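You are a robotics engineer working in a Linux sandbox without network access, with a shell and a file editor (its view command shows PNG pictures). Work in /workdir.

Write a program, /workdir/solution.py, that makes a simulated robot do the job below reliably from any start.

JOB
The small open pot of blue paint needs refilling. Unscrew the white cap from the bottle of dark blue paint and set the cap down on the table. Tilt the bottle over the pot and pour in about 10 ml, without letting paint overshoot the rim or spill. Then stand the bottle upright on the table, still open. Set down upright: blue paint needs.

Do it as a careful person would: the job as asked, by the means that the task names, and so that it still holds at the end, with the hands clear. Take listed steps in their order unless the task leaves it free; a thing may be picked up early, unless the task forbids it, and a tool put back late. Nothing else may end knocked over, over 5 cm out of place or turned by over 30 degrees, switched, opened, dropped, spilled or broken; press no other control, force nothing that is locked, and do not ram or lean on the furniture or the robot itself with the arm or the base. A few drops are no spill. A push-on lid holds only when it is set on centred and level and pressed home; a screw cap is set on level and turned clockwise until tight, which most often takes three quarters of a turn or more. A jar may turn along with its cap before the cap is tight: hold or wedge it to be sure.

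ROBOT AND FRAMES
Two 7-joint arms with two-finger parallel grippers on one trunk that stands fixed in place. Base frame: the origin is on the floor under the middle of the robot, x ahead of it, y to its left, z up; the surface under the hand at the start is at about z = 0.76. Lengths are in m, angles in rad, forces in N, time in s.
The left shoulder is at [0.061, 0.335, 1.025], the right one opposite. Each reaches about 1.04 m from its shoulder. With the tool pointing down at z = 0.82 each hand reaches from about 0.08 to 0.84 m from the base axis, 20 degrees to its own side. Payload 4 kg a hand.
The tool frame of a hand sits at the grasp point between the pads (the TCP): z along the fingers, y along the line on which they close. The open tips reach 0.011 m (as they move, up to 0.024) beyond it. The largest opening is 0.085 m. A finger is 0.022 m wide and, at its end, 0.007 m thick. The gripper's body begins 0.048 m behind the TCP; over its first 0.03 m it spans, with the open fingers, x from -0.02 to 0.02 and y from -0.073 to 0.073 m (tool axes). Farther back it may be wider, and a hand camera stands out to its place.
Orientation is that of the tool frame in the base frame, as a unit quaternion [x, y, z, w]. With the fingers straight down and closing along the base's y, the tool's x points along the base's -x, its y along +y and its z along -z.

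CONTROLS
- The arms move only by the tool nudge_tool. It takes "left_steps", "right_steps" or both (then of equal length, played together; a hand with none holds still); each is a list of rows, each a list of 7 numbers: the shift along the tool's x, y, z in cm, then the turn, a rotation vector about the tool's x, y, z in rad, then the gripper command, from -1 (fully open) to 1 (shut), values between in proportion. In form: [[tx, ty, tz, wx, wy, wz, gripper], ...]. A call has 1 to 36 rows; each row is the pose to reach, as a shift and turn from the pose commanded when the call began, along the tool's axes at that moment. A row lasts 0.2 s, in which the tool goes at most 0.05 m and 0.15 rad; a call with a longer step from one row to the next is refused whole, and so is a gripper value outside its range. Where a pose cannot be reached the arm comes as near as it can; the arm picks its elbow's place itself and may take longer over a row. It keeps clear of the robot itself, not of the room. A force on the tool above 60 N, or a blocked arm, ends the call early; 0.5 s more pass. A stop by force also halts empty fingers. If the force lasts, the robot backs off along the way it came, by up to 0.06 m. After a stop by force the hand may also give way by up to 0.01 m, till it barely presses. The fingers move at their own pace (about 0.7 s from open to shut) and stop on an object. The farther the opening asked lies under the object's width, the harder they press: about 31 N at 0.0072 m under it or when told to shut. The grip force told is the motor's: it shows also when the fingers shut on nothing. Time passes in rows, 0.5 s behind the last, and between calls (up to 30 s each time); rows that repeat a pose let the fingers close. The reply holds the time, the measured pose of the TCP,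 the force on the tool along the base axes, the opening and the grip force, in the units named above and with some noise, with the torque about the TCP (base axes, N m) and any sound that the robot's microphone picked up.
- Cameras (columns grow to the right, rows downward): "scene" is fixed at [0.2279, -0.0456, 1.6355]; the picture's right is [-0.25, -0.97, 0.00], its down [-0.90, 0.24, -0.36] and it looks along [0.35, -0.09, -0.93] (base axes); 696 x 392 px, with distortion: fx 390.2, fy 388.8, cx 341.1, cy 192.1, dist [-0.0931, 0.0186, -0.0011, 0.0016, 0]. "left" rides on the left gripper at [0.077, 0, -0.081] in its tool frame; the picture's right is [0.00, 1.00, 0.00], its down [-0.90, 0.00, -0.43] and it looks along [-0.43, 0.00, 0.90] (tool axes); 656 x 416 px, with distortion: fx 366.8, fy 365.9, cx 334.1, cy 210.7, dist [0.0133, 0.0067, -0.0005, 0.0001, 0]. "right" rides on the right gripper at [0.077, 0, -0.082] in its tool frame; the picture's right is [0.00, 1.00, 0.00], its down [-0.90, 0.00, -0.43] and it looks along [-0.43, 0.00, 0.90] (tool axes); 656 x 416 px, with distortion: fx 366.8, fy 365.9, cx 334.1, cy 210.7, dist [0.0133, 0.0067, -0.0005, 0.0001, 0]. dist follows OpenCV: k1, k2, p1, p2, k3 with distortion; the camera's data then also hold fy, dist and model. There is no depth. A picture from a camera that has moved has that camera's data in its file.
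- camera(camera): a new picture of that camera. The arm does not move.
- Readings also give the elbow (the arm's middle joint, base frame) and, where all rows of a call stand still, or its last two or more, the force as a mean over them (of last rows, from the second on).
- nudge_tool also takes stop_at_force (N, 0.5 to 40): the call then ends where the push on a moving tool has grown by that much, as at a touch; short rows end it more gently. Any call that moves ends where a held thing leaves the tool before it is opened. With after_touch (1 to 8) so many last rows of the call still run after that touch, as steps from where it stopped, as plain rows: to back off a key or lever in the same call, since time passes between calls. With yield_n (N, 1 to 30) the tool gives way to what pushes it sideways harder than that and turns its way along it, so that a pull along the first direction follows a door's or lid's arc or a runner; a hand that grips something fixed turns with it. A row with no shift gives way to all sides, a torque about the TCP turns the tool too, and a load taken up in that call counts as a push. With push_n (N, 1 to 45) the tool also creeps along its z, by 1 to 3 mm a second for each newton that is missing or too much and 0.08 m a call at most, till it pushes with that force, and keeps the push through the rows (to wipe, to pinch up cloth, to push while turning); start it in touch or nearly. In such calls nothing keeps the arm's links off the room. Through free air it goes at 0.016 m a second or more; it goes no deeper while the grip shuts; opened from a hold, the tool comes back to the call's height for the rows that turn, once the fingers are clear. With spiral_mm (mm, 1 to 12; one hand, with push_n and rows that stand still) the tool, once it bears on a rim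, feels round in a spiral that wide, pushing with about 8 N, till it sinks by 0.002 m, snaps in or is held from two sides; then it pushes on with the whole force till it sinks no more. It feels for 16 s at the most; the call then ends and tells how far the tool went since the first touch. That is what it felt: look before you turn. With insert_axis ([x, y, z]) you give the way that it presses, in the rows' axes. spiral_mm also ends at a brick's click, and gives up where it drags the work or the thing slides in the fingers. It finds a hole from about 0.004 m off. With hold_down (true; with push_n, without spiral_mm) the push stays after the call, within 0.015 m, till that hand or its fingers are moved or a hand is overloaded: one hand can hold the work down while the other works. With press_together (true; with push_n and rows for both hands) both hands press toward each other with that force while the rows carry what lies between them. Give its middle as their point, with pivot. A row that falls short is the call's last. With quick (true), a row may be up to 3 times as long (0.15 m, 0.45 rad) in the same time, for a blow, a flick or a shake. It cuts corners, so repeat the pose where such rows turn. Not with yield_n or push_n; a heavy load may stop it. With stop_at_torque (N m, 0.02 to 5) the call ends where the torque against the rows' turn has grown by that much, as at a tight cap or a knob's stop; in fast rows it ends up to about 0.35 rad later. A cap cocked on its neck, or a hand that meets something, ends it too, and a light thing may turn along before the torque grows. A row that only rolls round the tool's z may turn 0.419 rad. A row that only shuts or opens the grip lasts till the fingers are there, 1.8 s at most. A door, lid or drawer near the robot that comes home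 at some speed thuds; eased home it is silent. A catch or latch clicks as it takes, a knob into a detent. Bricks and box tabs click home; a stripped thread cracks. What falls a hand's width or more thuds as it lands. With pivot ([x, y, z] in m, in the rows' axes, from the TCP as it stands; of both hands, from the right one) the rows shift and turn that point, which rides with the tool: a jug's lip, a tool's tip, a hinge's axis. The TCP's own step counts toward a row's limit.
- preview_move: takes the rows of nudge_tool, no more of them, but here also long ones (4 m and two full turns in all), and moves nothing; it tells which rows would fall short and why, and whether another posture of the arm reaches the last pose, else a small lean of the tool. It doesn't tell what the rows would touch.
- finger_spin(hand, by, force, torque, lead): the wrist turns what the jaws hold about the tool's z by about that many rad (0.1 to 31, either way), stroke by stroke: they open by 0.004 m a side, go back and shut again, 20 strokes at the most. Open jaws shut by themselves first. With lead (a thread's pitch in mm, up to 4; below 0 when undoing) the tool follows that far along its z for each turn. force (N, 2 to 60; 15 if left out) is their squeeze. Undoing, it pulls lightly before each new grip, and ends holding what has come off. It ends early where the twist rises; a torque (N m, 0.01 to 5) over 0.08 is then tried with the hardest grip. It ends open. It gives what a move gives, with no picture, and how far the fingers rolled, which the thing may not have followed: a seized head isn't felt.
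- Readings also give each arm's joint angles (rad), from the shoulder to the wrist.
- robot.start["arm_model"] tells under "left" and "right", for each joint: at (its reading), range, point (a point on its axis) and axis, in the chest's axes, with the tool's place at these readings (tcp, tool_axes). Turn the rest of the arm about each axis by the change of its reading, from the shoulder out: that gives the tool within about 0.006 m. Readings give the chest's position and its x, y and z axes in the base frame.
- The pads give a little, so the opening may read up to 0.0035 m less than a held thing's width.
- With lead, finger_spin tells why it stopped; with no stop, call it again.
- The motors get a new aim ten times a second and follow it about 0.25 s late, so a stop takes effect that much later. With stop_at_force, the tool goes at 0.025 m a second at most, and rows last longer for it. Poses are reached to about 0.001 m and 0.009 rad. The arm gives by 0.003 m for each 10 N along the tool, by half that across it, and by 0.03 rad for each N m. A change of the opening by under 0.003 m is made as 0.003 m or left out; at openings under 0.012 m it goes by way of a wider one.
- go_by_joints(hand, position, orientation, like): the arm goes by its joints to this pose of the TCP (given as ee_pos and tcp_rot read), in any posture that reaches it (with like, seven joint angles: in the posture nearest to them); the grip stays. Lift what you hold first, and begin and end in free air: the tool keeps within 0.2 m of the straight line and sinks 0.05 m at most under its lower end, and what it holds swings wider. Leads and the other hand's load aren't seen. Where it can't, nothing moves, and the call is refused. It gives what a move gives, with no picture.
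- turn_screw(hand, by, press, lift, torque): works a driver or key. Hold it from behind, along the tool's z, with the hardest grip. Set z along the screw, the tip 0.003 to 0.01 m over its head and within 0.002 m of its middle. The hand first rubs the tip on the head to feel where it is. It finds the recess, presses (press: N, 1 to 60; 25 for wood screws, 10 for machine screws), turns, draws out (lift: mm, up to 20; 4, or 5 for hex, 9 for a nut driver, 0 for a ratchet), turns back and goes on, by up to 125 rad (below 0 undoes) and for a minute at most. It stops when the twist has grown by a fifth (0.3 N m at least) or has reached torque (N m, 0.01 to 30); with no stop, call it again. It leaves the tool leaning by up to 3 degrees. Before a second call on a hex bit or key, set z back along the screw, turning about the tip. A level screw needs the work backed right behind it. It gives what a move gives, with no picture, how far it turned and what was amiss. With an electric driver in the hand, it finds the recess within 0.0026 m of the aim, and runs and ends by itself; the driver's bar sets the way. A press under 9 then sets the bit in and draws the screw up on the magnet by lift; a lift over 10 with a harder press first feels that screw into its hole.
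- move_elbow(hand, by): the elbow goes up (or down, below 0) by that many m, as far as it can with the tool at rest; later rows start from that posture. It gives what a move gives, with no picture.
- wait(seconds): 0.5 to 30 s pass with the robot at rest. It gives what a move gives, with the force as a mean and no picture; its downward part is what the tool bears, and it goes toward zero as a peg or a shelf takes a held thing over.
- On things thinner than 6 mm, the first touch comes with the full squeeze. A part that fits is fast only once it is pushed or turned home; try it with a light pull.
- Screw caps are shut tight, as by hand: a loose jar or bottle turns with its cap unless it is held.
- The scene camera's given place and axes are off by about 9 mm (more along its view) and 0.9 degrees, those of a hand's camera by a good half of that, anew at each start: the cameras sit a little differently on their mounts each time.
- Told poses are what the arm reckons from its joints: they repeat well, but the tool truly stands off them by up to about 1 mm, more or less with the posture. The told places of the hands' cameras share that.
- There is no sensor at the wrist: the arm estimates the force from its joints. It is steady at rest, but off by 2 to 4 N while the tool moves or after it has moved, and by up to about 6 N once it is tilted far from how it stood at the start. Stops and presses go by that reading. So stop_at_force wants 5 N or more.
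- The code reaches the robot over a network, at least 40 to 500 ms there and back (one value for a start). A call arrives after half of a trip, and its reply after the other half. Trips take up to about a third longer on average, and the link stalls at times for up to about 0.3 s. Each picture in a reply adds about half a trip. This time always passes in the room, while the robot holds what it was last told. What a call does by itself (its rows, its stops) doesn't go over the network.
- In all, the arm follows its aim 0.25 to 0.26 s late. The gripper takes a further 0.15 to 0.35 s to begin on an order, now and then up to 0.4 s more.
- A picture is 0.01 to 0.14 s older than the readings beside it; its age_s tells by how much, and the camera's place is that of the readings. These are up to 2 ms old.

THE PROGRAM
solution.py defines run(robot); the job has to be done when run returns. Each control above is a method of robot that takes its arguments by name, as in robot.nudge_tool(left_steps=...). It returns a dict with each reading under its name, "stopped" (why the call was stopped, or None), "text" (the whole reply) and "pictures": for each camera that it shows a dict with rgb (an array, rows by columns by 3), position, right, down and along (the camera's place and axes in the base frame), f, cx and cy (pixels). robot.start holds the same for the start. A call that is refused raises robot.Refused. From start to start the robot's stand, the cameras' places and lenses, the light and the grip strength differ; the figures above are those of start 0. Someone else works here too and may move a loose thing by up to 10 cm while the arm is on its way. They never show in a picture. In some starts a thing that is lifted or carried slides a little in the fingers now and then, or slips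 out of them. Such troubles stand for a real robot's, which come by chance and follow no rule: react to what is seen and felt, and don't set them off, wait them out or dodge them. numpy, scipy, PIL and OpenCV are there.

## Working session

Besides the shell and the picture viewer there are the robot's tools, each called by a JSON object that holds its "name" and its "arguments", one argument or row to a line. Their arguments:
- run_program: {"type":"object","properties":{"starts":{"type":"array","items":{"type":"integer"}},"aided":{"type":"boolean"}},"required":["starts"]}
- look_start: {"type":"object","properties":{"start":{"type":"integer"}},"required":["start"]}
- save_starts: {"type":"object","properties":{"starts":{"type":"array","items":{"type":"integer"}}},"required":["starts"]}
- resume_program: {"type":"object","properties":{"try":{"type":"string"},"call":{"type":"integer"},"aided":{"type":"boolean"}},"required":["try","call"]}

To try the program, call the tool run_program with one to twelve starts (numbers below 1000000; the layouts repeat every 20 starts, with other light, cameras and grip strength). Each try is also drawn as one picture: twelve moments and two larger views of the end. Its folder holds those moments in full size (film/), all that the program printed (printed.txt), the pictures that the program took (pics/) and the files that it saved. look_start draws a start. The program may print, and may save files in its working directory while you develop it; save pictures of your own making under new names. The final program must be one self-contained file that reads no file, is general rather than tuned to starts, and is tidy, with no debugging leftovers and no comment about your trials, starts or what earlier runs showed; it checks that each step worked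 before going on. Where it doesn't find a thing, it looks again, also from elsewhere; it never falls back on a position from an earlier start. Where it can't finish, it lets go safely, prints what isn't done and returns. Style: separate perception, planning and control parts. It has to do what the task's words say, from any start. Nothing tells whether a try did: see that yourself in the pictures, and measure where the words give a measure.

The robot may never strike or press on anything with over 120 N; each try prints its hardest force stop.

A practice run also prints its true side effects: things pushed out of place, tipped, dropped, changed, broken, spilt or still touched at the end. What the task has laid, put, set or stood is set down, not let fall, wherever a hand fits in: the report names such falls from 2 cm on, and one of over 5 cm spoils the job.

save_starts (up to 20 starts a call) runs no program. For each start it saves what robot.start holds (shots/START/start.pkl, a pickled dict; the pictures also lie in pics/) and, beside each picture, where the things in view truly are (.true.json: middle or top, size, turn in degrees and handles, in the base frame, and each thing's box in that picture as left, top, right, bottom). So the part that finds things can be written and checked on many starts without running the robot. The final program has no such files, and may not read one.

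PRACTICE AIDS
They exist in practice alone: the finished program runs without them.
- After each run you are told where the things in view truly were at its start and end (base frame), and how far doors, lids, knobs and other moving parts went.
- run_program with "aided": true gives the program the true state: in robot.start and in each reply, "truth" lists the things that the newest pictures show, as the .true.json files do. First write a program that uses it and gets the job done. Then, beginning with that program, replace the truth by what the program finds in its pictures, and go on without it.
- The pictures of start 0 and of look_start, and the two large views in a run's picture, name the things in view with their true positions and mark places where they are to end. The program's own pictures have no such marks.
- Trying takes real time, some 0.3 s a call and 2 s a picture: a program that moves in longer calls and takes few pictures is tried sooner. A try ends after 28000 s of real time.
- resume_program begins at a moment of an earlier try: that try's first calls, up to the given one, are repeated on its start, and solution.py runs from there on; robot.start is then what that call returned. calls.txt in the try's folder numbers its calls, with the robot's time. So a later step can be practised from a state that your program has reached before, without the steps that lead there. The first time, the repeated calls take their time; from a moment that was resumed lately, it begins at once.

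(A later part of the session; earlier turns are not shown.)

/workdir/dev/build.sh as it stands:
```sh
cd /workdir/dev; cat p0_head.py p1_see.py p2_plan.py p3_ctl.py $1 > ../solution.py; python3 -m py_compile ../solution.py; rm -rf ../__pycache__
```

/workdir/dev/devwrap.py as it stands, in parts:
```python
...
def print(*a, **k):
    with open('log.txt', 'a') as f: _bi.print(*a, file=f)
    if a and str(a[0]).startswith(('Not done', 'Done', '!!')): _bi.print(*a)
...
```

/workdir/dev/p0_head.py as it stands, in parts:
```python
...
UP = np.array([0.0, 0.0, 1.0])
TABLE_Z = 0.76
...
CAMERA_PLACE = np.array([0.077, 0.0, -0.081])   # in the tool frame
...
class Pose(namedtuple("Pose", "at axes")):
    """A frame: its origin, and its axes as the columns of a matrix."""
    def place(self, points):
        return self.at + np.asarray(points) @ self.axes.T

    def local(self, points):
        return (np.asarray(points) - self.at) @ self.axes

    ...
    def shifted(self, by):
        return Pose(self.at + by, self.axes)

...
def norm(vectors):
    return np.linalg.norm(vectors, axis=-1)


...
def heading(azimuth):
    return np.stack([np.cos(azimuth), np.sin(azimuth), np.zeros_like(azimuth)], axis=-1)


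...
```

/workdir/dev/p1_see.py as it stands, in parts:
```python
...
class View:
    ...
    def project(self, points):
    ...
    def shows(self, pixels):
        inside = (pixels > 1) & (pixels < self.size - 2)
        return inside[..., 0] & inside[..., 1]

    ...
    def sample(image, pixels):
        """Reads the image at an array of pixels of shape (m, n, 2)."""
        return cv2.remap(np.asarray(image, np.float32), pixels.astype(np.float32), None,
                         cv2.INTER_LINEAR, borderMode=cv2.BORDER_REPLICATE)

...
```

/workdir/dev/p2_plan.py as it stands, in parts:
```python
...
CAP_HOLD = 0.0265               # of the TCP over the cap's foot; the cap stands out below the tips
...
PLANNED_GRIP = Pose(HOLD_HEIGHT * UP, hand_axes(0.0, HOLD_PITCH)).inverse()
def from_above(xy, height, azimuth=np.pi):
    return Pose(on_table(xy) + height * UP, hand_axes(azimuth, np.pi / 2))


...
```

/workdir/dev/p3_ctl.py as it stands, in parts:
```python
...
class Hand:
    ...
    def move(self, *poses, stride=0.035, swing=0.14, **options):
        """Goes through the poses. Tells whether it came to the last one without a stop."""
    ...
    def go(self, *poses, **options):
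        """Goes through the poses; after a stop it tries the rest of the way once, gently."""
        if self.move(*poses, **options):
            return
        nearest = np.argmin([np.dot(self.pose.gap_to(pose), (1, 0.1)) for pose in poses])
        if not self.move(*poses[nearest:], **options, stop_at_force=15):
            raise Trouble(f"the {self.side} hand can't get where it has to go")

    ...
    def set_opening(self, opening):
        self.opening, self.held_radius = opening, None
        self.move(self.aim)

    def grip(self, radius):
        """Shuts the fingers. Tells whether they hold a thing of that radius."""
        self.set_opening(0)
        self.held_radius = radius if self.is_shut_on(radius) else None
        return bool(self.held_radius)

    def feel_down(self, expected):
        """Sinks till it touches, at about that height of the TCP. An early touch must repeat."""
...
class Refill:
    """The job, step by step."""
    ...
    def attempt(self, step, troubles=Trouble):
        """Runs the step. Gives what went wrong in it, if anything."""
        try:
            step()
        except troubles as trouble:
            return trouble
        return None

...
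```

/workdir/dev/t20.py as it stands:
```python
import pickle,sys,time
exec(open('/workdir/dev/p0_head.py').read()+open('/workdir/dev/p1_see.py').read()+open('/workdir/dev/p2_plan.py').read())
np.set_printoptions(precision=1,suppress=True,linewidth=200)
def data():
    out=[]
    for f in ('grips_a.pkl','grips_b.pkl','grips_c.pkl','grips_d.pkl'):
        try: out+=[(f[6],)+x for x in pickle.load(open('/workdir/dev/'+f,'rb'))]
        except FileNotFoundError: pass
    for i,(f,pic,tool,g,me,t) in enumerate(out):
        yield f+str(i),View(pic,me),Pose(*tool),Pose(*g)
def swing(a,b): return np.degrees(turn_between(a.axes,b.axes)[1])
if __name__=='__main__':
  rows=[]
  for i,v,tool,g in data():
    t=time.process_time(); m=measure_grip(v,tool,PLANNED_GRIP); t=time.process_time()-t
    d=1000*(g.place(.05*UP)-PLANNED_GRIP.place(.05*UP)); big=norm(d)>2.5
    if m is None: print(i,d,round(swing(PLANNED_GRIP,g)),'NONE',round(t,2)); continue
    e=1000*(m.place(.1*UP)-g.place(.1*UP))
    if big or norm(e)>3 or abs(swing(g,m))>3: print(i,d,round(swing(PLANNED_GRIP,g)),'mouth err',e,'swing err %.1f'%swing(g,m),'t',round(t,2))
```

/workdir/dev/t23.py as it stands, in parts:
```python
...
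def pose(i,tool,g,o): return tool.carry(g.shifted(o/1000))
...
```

```bash
cd /workdir/dev; cat > t24.py <<'E'
src=open('/workdir/dev/t20.py').read().split("if __name__")[0]; exec(src)
from multiprocessing import Pool
RINGS=np.array([(100,8.2,-90,90),(100,7.0,-180,180),(85.6,8.8,100,260),(85,11.3,90,270),(71.7,17.3,100,260),(60,17.4,110,250)],float)
def marks(n=14):
    a=np.concatenate([np.radians(np.linspace(r[2],r[3],int(n*(r[3]-r[2])/180),endpoint=True)) for r in RINGS])
    hr=np.concatenate([np.tile(r[:2],(int(n*(r[3]-r[2])/180),1)) for r in RINGS])/1000
    P=hr[:,1:]*heading(a)+hr[:,:1]*UP
    return P,heading(a+np.pi/2)
P,T=marks()
PIV=0.088*UP
def poses(grip,params):
    # params: x,y,z shift in the tool frame, swing
    R=Rotation.from_rotvec(params[:,3:]*[0,1,0]).as_matrix()@grip.axes
    return grip.place(PIV)+params[:,:3]-R@PIV,R
def scores(v,tool,grip,params,reach):
    at,R=poses(grip,params)
    pts=tool.place(at[:,None]+P@R.transpose(0,2,1)); tan=(T@R.transpose(0,2,1))@tool.axes.T
    px=v.project(pts); al=v.project(pts+1e-4*tan)-px
    ac=reach*al[...,::-1]*[1,-1]/norm(al)[...,None]
    s=norm(v.sample(v.log,px+ac)-v.sample(v.log,px-ac))
    return (s/(s+.3)*v.shows(px)).mean(1)
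def grid(spans,counts): return np.array(list(itertools.product(*[np.linspace(-s,s,c) if c>1 else [0] for s,c in zip(spans,counts)])))
def basis(grip):
    ray=grip.place(PIV)-CAMERA_PLACE; ray/=norm(ray); B=np.eye(4); B[:3,:3]=[np.cross([0,1,0],ray),[0,1,0],ray]; return B
def refine(v,tool,grip,p,B):
    for k,reach in ((1,2.5),(.5,1.6),(.25,1.2),(.12,1.2)):
        g=p+grid(k*np.array([.001,.001,.003,.06]),[5,3,3,5])@B; s=scores(v,tool,grip,g,reach); p=g[s.argmax()]
    return s.max(),p
def job(k):
    i,v,tool,g=D[k]; G=PLANNED_GRIP; B=basis(G)
    t=time.process_time(); loc=refine(v,tool,G,np.zeros(4),B); t1=time.process_time()-t
    gr=(grid([.018,0,.024,.55],[37,1,13,17])+[.012,0,.006,.2])@B
    s=scores(v,tool,G,gr,3.5); seeds=[]
    for p in gr[np.argsort(-s)[:300]]:
        if len(seeds)<8 and all(abs((p-q)/[.003,1,.005,.12]).max()>1 for q in seeds): seeds.append(p)
    res=sorted((refine(v,tool,G,p,B) for p in seeds),key=lambda r:-r[0]); t2=time.process_time()-t
    def err(p):
        at,R=poses(G,p[None]); m=Pose(at[0],R[0]); return np.append(1000*(m.place(.1*UP)-g.place(.1*UP))-[2,0,-1],swing(g,m))
    bad=lambda p: norm(err(p)[:3])>5.5 or abs(err(p)[3])>5
    wrong=max([r[0] for r in res+[loc] if bad(r[1])],default=0)
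    return i,loc[0],bad(loc[1]),res[0][0],bad(res[0][1]),wrong,err(res[0][1]),err(loc[1]),t1,t2,1000*(g.place(.05*UP)-G.place(.05*UP)),swing(G,g)
D=list(data())
if __name__=='__main__':
    with Pool(8) as p: R=p.map(job,range(len(D)))
    for r in R:
        if r[2] or r[4] or r[3]<.5 or r[1]<.5: print(r[0],'loc %.2f %d glob %.2f %d wrong %.2f'%r[1:6],r[6],r[10],round(r[11]))
    ok=[r for r in R if not r[2]]
    print('local ok',np.percentile([r[1] for r in ok],[0,5,50,100])*100,'errs',np.abs([r[7] for r in ok]).max(0),np.std([r[7] for r in ok],axis=0),'wrong',np.percentile([r[5] for r in R],[50,95,100])*100,'t',np.mean([r[8:10] for r in R],axis=0)*1000)
E
nproc; OMP_NUM_THREADS=1 python3 t24.py
```

```text
2
a0 loc 0.46 1 glob 0.68 0 wrong 0.55 [-0.  -0.5 -0.5  0.5] [-3.4  0.4  2.1] 3
a1 loc 0.49 0 glob 0.66 0 wrong 0.52 [ 0.4 -0.4 -0.2  0.3] [-3.7  0.1  1.5] 3
a6 loc 0.33 1 glob 0.49 1 wrong 0.49 [ -3.3   0.9  33.6 -21.8] [-11.7  -0.3   2.2] 0
a7 loc 0.27 1 glob 0.49 1 wrong 0.49 [-3.3  0.1  8.5  7. ] [-12.2   0.1   2.3] 0
a8 loc 0.53 1 glob 0.69 0 wrong 0.56 [-0.5 -0.6  0.3 -0.4] [1.2 0.4 0.7] 0
a10 loc 0.23 1 glob 0.41 1 wrong 0.41 [ 38.1   0.6  29.6 -38. ] [-56.6  -2.2  14.9] 12
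a11 loc 0.21 1 glob 0.43 1 wrong 0.43 [ 77.8  -2.9  21.5 -44.5] [-57.5   2.4  40.5] 40
b12 loc 0.28 1 glob 0.53 1 wrong 0.53 [ 0.7 -0.2 23.9  7.1] [-24.1  -0.2   4.7] 0
b13 loc 0.54 1 glob 0.70 0 wrong 0.61 [-0.6 -0.2  0.6 -0.1] [ 2.1 -0.3  3.6] 12
b14 loc 0.18 1 glob 0.39 1 wrong 0.39 [-9.   0.5 29.6 16. ] [-4.9 -0.   0.6] 25
b15 loc 0.30 1 glob 0.58 1 wrong 0.58 [-6.1  0.3 11.6 26.4] [-12.1   0.   16.1] 20
b16 loc 0.24 1 glob 0.42 1 wrong 0.42 [-7.8  1.7  6.9 50.8] [-16.4  -0.2   1.2] -10
b17 loc 0.26 1 glob 0.36 1 wrong 0.36 [26.6  1.1  9.2 -9. ] [-26.9   0.4   7.6] -13
b18 loc 0.47 1 glob 0.68 0 wrong 0.60 [-0.2  0.   0.2  0.5] [ 5.5 -0.2 -4.2] 15
b19 loc 0.41 1 glob 0.53 1 wrong 0.53 [-3.9  0.1 33.9  5. ] [-6.8  0.1 -6. ] 4
b20 loc 0.19 1 glob 0.30 1 wrong 0.30 [ 20.   -0.5  -6.  -12.5] [-7.7 -0.2  9.6] 35
b21 loc 0.39 1 glob 0.43 1 wrong 0.43 [ 18.8  -0.7  38.5 -34.7] [-28.9  -0.4   6.9] 10
b22 loc 0.47 1 glob 0.68 0 wrong 0.53 [ 0.   0.5 -0.6  0.3] [-3.8 -0.4  2.3] 3
b26 loc 0.44 1 glob 0.68 0 wrong 0.52 [ 0.  -1.2  0.6 -0.5] [-8.5  0.7  4.9] 6
b27 loc 0.31 1 glob 0.68 0 wrong 0.56 [-0.2 -0.9  0.4 -0. ] [-7.6  0.6  5.7] 6
b32 loc 0.45 1 glob 0.54 1 wrong 0.54 [-7.8 -0.8 13.5 33.2] [-12.9   0.2   4. ] 9
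b33 loc 0.30 1 glob 0.51 1 wrong 0.51 [-8.1 -0.4 13.4 33.3] [-12.6   0.2   4.1] 9
b40 loc 0.40 1 glob 0.42 1 wrong 0.42 [14.5  0.5 19.9 -6.3] [-16.8  -0.3   3.6] 17
b41 loc 0.24 1 glob 0.33 1 wrong 0.33 [ 33.4  -0.6  39.1 -19.8] [-16.2  -0.2   3.4] 17
b50 loc 0.39 0 glob 0.67 0 wrong 0.51 [-0.4 -0.6  0.2  0.7] [-2.5  0.2 -2.9] 3
b51 loc 0.36 1 glob 0.67 0 wrong 0.50 [-0.1 -0.4  0.3  0.1] [-3.2  0.2 -2.2] 3
b54 loc 0.40 1 glob 0.44 1 wrong 0.44 [13.6 -0.9 22.6 -8. ] [-17.7   0.    3. ] 15
b55 loc 0.25 1 glob 0.34 1 wrong 0.34 [ 32.2  -0.1  53.  -29.2] [-17.1   0.2   3.4] 15
b66 loc 0.38 1 glob 0.44 1 wrong 0.44 [ 7.   0.9 34.7 -1.1] [-11.4   0.3   1.1] 18
b67 loc 0.25 1 glob 0.35 1 wrong 0.35 [ 31.5  -1.5  64.7 -34.7] [-12.7   0.1  -0.7] 22
c82 loc 0.47 0 glob 0.55 0 wrong 0.45 [-1.8  0.2  1.3  0.1] [1.3 0.1 2.1] 0
c83 loc 0.47 0 glob 0.53 0 wrong 0.47 [-2.4  0.4  1.6  0.5] [ 1.4 -0.5  1.6] 0
c106 loc 0.48 0 glob 0.55 0 wrong 0.41 [-1.2  0.5  1.1 -0.4] [ 0.6 -0.5  2. ] 0
c110 loc 0.24 1 glob 0.35 1 wrong 0.35 [ 18.4  -0.7 -23.8  45. ] [-29.8   0.8   7.9] 0
c111 loc 0.28 1 glob 0.31 1 wrong 0.31 [ 18.1  -2.  -10.4  25.9] [-29.5   0.8   7.2] 0
c112 loc 0.23 1 glob 0.33 1 wrong 0.33 [ 17.6  -2.1 -21.3  41.9] [-28.8   1.1   7. ] 0
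c113 loc 0.26 1 glob 0.37 1 wrong 0.37 [ 10.6  -0.5  30.4 -22.8] [-28.3  -0.1   7.4] 0
c114 loc 0.33 1 glob 0.38 1 wrong 0.38 [ 34.4  -0.3  18.4 -15.6] [-30.4   1.3   7.4] 0
local ok [39.4 51.5 63.  69.1] errs [4.  2.2 4.5 5. ] [1.1 0.6 1.2 1.2] wrong [49.8 59.  61.1] t [ 18.6 342.1]
```

```bash
cd /workdir/dev; sed -i 's/gr=(grid(\[.018,0,.024,.55\],\[37,1,13,17\])+\[.012,0,.006,.2\])@B/gr=(grid([.02,0,.024,.5],[41,1,13,15])+[-.013,0,.002,.2])@B/' t24.py; OMP_NUM_THREADS=1 python3 t24.py
```

```text
a0 loc 0.46 1 glob 0.68 0 wrong 0.54 [-0.  -0.5 -0.5  0.5] [-3.4  0.4  2.1] 3
a1 loc 0.49 0 glob 0.66 0 wrong 0.49 [ 0.4 -0.4 -0.2  0.2] [-3.7  0.1  1.5] 3
a6 loc 0.33 1 glob 0.68 0 wrong 0.51 [-1.2  0.6  1.7 -1.3] [-11.7  -0.3   2.2] 0
a7 loc 0.27 1 glob 0.68 0 wrong 0.53 [0.3 0.5 0.4 0.1] [-12.2   0.1   2.3] 0
a8 loc 0.53 1 glob 0.69 0 wrong 0.55 [-0.5 -0.6  0.3 -0.4] [1.2 0.4 0.7] 0
a10 loc 0.23 1 glob 0.49 1 wrong 0.49 [ 21.5   1.2 -24.6  32.5] [-56.6  -2.2  14.9] 12
a11 loc 0.21 1 glob 0.35 1 wrong 0.35 [27.3 -3.1 -2.3  1.1] [-57.5   2.4  40.5] 40
b12 loc 0.28 1 glob 0.71 0 wrong 0.60 [ 0.1 -0.4 -0.8  0.8] [-24.1  -0.2   4.7] 0
b13 loc 0.54 1 glob 0.70 0 wrong 0.61 [-0.6 -0.2  0.6 -0.1] [ 2.1 -0.3  3.6] 12
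b14 loc 0.18 1 glob 0.71 0 wrong 0.53 [ 0.2 -0.1  0.2  0.1] [-4.9 -0.   0.6] 25
b15 loc 0.30 1 glob 0.72 0 wrong 0.67 [-0.  -0.2  0.6 -0.2] [-12.1   0.   16.1] 20
b16 loc 0.24 1 glob 0.71 0 wrong 0.59 [-1.   0.1  1.1 -0.7] [-16.4  -0.2   1.2] -10
b17 loc 0.26 1 glob 0.73 0 wrong 0.55 [-1.  -0.3  1.  -1.2] [-26.9   0.4   7.6] -13
b18 loc 0.47 1 glob 0.68 0 wrong 0.58 [-0.2  0.   0.3  0.4] [ 5.5 -0.2 -4.2] 15
b19 loc 0.41 1 glob 0.69 0 wrong 0.54 [ 0.1 -0.4  0.7  0.3] [-6.8  0.1 -6. ] 4
b20 loc 0.19 1 glob 0.65 0 wrong 0.60 [ 0.3 -0.4  0.6 -0.3] [-7.7 -0.2  9.6] 35
b21 loc 0.39 1 glob 0.76 0 wrong 0.71 [ 0.1  0.2  1.  -0.2] [-28.9  -0.4   6.9] 10
b22 loc 0.47 1 glob 0.68 0 wrong 0.59 [ 0.   0.5 -0.5  0.3] [-3.8 -0.4  2.3] 3
b26 loc 0.44 1 glob 0.68 0 wrong 0.57 [ 0.1 -1.2  0.5 -0.4] [-8.5  0.7  4.9] 6
b27 loc 0.31 1 glob 0.68 0 wrong 0.54 [-0.2 -0.9  0.4 -0. ] [-7.6  0.6  5.7] 6
b32 loc 0.45 1 glob 0.70 0 wrong 0.60 [ 0.2 -0.9 -0.1  0.4] [-12.9   0.2   4. ] 9
b33 loc 0.30 1 glob 0.68 0 wrong 0.58 [-0.2 -0.4  0.   0.2] [-12.6   0.2   4.1] 9
b40 loc 0.40 1 glob 0.73 0 wrong 0.62 [ 0.5  0.4 -0.1  0.1] [-16.8  -0.3   3.6] 17
b41 loc 0.24 1 glob 0.70 0 wrong 0.64 [ 0.7 -0.   0.2  0.1] [-16.2  -0.2   3.4] 17
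b50 loc 0.39 0 glob 0.67 0 wrong 0.51 [-0.4 -0.6  0.2  0.4] [-2.5  0.2 -2.9] 3
b51 loc 0.36 1 glob 0.67 0 wrong 0.50 [-0.1 -0.4  0.2  0.2] [-3.2  0.2 -2.2] 3
b54 loc 0.40 1 glob 0.72 0 wrong 0.67 [ 0.3 -0.9  0.3  0.2] [-17.7   0.    3. ] 15
b55 loc 0.25 1 glob 0.70 0 wrong 0.66 [ 0.2 -0.9 -0.2  0.8] [-17.1   0.2   3.4] 15
b66 loc 0.38 1 glob 0.72 0 wrong 0.55 [0.2 0.  0.4 0.6] [-11.4   0.3   1.1] 18
b67 loc 0.25 1 glob 0.72 0 wrong 0.55 [0.6 0.  0.3 0.3] [-12.7   0.1  -0.7] 22
c82 loc 0.47 0 glob 0.55 0 wrong 0.45 [-1.8  0.2  1.4  0. ] [1.3 0.1 2.1] 0
c83 loc 0.47 0 glob 0.53 0 wrong 0.47 [-2.4  0.4  1.6  0.5] [ 1.4 -0.5  1.6] 0
c106 loc 0.48 0 glob 0.55 0 wrong 0.40 [-1.2  0.5  1.1 -0.4] [ 0.6 -0.5  2. ] 0
c110 loc 0.24 1 glob 0.71 0 wrong 0.62 [-2.2 -1.  -0.1 -0.6] [-29.8   0.8   7.9] 0
c111 loc 0.28 1 glob 0.67 0 wrong 0.60 [-0.5 -1.3 -1.2  0.9] [-29.5   0.8   7.2] 0
c112 loc 0.23 1 glob 0.65 0 wrong 0.58 [-1.  -1.1 -0.1  0.5] [-28.8   1.1   7. ] 0
c113 loc 0.26 1 glob 0.65 0 wrong 0.58 [-1.4 -1.4 -0.5  0.2] [-28.3  -0.1   7.4] 0
c114 loc 0.33 1 glob 0.72 0 wrong 0.65 [-0.7 -2.3  0.7 -0.4] [-30.4   1.3   7.4] 0
local ok [39.4 51.5 63.  69.1] errs [4.  2.2 4.5 5. ] [1.1 0.6 1.2 1.2] wrong [50.2 61.7 70.9] t [ 18.6 338.9]
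```

```bash
cd /workdir/dev; cat > exp3.py <<'E'

def run(robot):
    job = Refill(robot)
    R = job.right; R.opening = 0.045
    def cap():
        rep = robot.camera(camera='right')
        ts = [t for t in rep['truth'] if t['name'] == 'paint bottle cap' and t['centre'][0] < 0.7]
        return ts[0] if ts else None
    for k in range(22):
        t = cap()
        if t is None or t['tilt'] > 5 and t['tilt'] < 175: print('lost', t); break
        xy = t['centre'][:2]
        R.go(from_above(xy, 0.06), from_above(xy, CAP_HOLD), stride=0.02); R.set_opening(0)
        line = ''
        for p in (from_above(xy, 0.05), from_above((0.40, -0.2 + 0.1 * (k % 2)), 0.135), from_above((0.40, -0.2 + 0.1 * (k % 2)), 0.045)):
            R.move(p); t = cap()
            line += '%s tilt %s w %.1f | ' % (np.round(1000 * R.pose.local(t['centre'])), t['tilt'], 1000 * R.width) if t else 'none | '
        print(line)
        if R.width > 0.01: job.attempt(lambda: R.feel_down(TABLE_Z + CAP_HOLD))
        R.set_opening(0.045); R.move(R.aim.shifted(0.06 * UP))
E
sh build.sh exp3.py
```

```text
(no output)
```

{"name": "resume_program", "arguments": {
  "try": "010_start20",
  "call": 26,
  "aided": true
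}}

```text
start 20: the program ran to its end; ended at 352 s after 264 calls; force stops 0; side effects: paint blue is still touched; picture: runs/017_start20/film.png
truly, at the start (base frame, m): blue paint bottle middle [0.49, 0.0, 0.81], turned -90.0 degrees; blue paint pot middle [0.49, -0.15, 0.774], turned -90.0 degrees; craft table top [0.72, -0.15, 0.76], turned -90.0 degrees; paint bottle cap middle [0.49, 0.0, 0.856], turned -90.0 degrees; small mixing cup middle [0.645, 0.195, 0.78], turned -90.0 degrees; turntable plate middle [0.68, -0.42, 0.788], turned to -0.0 degrees (shut 0.0, open 360.0); painting turntable middle [0.68, -0.42, 0.77], turned -90.0 degrees; bare oval cement stone middle [0.65, 0.31, 0.769], turned -102.0 degrees; pink pot lid middle [0.75, 0.185, 0.784], turned -90.0 degrees; paint bottle cap middle [0.815, 0.075, 0.856], turned -78.0 degrees; pink paint pot middle [0.75, 0.185, 0.773], turned -90.0 degrees; cotton swab middle [0.741, -0.335, 0.762], turned -100.0 degrees; wooden stirring stick middle [0.703, 0.27, 0.761], turned -94.0 degrees; slate blue oval stone middle [0.728, -0.17, 0.77], turned -87.0 degrees; cotton swab middle [0.763, -0.335, 0.762], turned -93.0 degrees; white paint bottle middle [0.815, 0.075, 0.81], turned -78.0 degrees
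truly, at the end (base frame, m): blue paint bottle middle [0.49, -0.001, 0.81], turned -90.0 degrees; blue paint pot middle [0.49, -0.15, 0.774], turned -90.0 degrees; craft table top [0.72, -0.15, 0.76], turned -90.0 degrees; paint bottle cap middle [0.4, -0.1, 0.767], turned -101.0 degrees; small mixing cup middle [0.645, 0.195, 0.78], turned -90.0 degrees; paper towel middle [0.738, -0.138, 0.76], its own corners [[0.607, 0.01, 0.76], [0.589, -0.269, 0.76], [0.869, -0.287, 0.76], [0.887, -0.007, 0.76]], 100% lying open; paint palette middle [0.768, -0.078, 0.767], turned -96.0 degrees; slate blue oval stone middle [0.728, -0.17, 0.77], turned -87.0 degrees; pink pot lid middle [0.75, 0.185, 0.784], turned -90.0 degrees; pink paint pot middle [0.75, 0.185, 0.773], turned -90.0 degrees; white paint bottle middle [0.815, 0.075, 0.81], turned -78.0 degrees; paint bottle cap middle [0.815, 0.075, 0.856], turned -78.0 degrees; wooden stirring stick middle [0.703, 0.27, 0.761], turned -94.0 degrees; bare oval cement stone middle [0.65, 0.31, 0.769], turned -102.0 degrees; pink and white dotting tool middle [0.803, -0.206, 0.766], turned 4.0 degrees; teal pot lid middle [0.765, 0.26, 0.784], turned -90.0 degrees
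truly, parts that move: turntable plate turns from 0 (shut) to 360 (open) degrees: -0 at the start, -0 to -0 on the way, -0 at the end
[ 1.  0. 19.] tilt 0 w 22.4 | [ 1.  0. 18.] tilt 0 w 22.4 | [-0. -0. 18.] tilt 0 w 22.4 | 
[ 1.  0. 19.] tilt 0 w 22.4 | [ 0. -0. 19.] tilt 0 w 22.4 | [ 0.  0. 19.] tilt 0 w 22.4 | 
[-0.  0. 19.] tilt 0 w 22.4 | [-0. -0. 18.] tilt 0 w 22.4 | [-0.  0. 19.] tilt 0 w 22.4 | 
[-1.  1. 19.] tilt 0 w 22.4 | [-0.  0. 19.] tilt 0 w 22.4 | [-0.  0. 18.] tilt 0 w 22.4 | 
[-1.  0. 19.] tilt 0 w 22.4 | [-0.  0. 19.] tilt 0 w 22.4 | [-0.  0. 19.] tilt 0 w 22.4 | 
[-1.  0. 19.] tilt 0 w 22.4 | [-1.  0. 19.] tilt 0 w 22.4 | [-0.  0. 19.] tilt 0 w 22.4 | 
[ 1. -0. 20.] tilt 0 w 22.4 | [ 1.  0. 19.] tilt 0 w 22.4 | [ 0.  0. 19.] tilt 0 w 22.4 | 
[-1.  0. 19.] tilt 1 w 22.4 | [-1.  1. 19.] tilt 1 w 22.4 | [-1. -0. 19.] tilt 1 w 22.4 | 
[-0. -0. 18.] tilt 0 w 22.4 | [-0. -0. 19.] tilt 0 w 22.4 | [ 0.  1. 18.] tilt 0 w 22.4 | 
[-1.  1. 18.] tilt 1 w 22.4 | [-1.  0. 15.] tilt 1 w 22.1 | [-1.  0. 16.] tilt 1 w 22.1 | 
[-1.  1. 19.] tilt 0 w 22.1 | [-1. -0. 19.] tilt 0 w 22.1 | [-2.  1. 18.] tilt 0 w 22.1 | 
[ 0.  1. 19.] tilt 0 w 22.1 | [-1. -0. 19.] tilt 0 w 22.1 | [-0.  0. 19.] tilt 0 w 22.1 | 
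[ 1. -0. 19.] tilt 0 w 22.1 | [ 0.  0. 20.] tilt 0 w 22.1 | [ 1.  0. 19.] tilt 0 w 22.1 | 
[-0.  0. 19.] tilt 0 w 22.1 | [ 1.  0. 18.] tilt 0 w 22.1 | [-0.  1. 19.] tilt 0 w 22.1 | 
[-1.  1. 19.] tilt 0 w 22.1 | [-1.  1. 17.] tilt 0 w 22.1 | [-1. -0. 17.] tilt 0 w 22.1 | 
[-1. -0. 19.] tilt 0 w 22.1 | [-1.  0. 19.] tilt 0 w 22.1 | [ 0. -0. 19.] tilt 0 w 22.1 | 
[ 0.  0. 19.] tilt 0 w 22.1 | [-1.  0. 19.] tilt 0 w 22.1 | [-0.  0. 19.] tilt 0 w 22.1 | 
[-1.  0. 19.] tilt 0 w 22.1 | [-0.  0. 19.] tilt 0 w 22.1 | [-0.  0. 19.] tilt 0 w 22.1 | 
[-1.  1. 19.] tilt 0 w 22.1 | [-1. -0. 19.] tilt 0 w 22.1 | [-1.  1. 19.] tilt 0 w 22.1 | 
[-1.  0. 19.] tilt 0 w 22.1 | [-2.  0. 18.] tilt 0 w 22.1 | [-1. -0. 19.] tilt 0 w 22.1 | 
[ 0.  0. 20.] tilt 0 w 22.1 | [ 0.  0. 19.] tilt 0 w 22.1 | [ 0.  0. 18.] tilt 0 w 22.1 | 
[ 0. -0. 19.] tilt 0 w 22.1 | [ 0.  0. 19.] tilt 0 w 22.1 | [-0. -0. 19.] tilt 0 w 22.1 |
```

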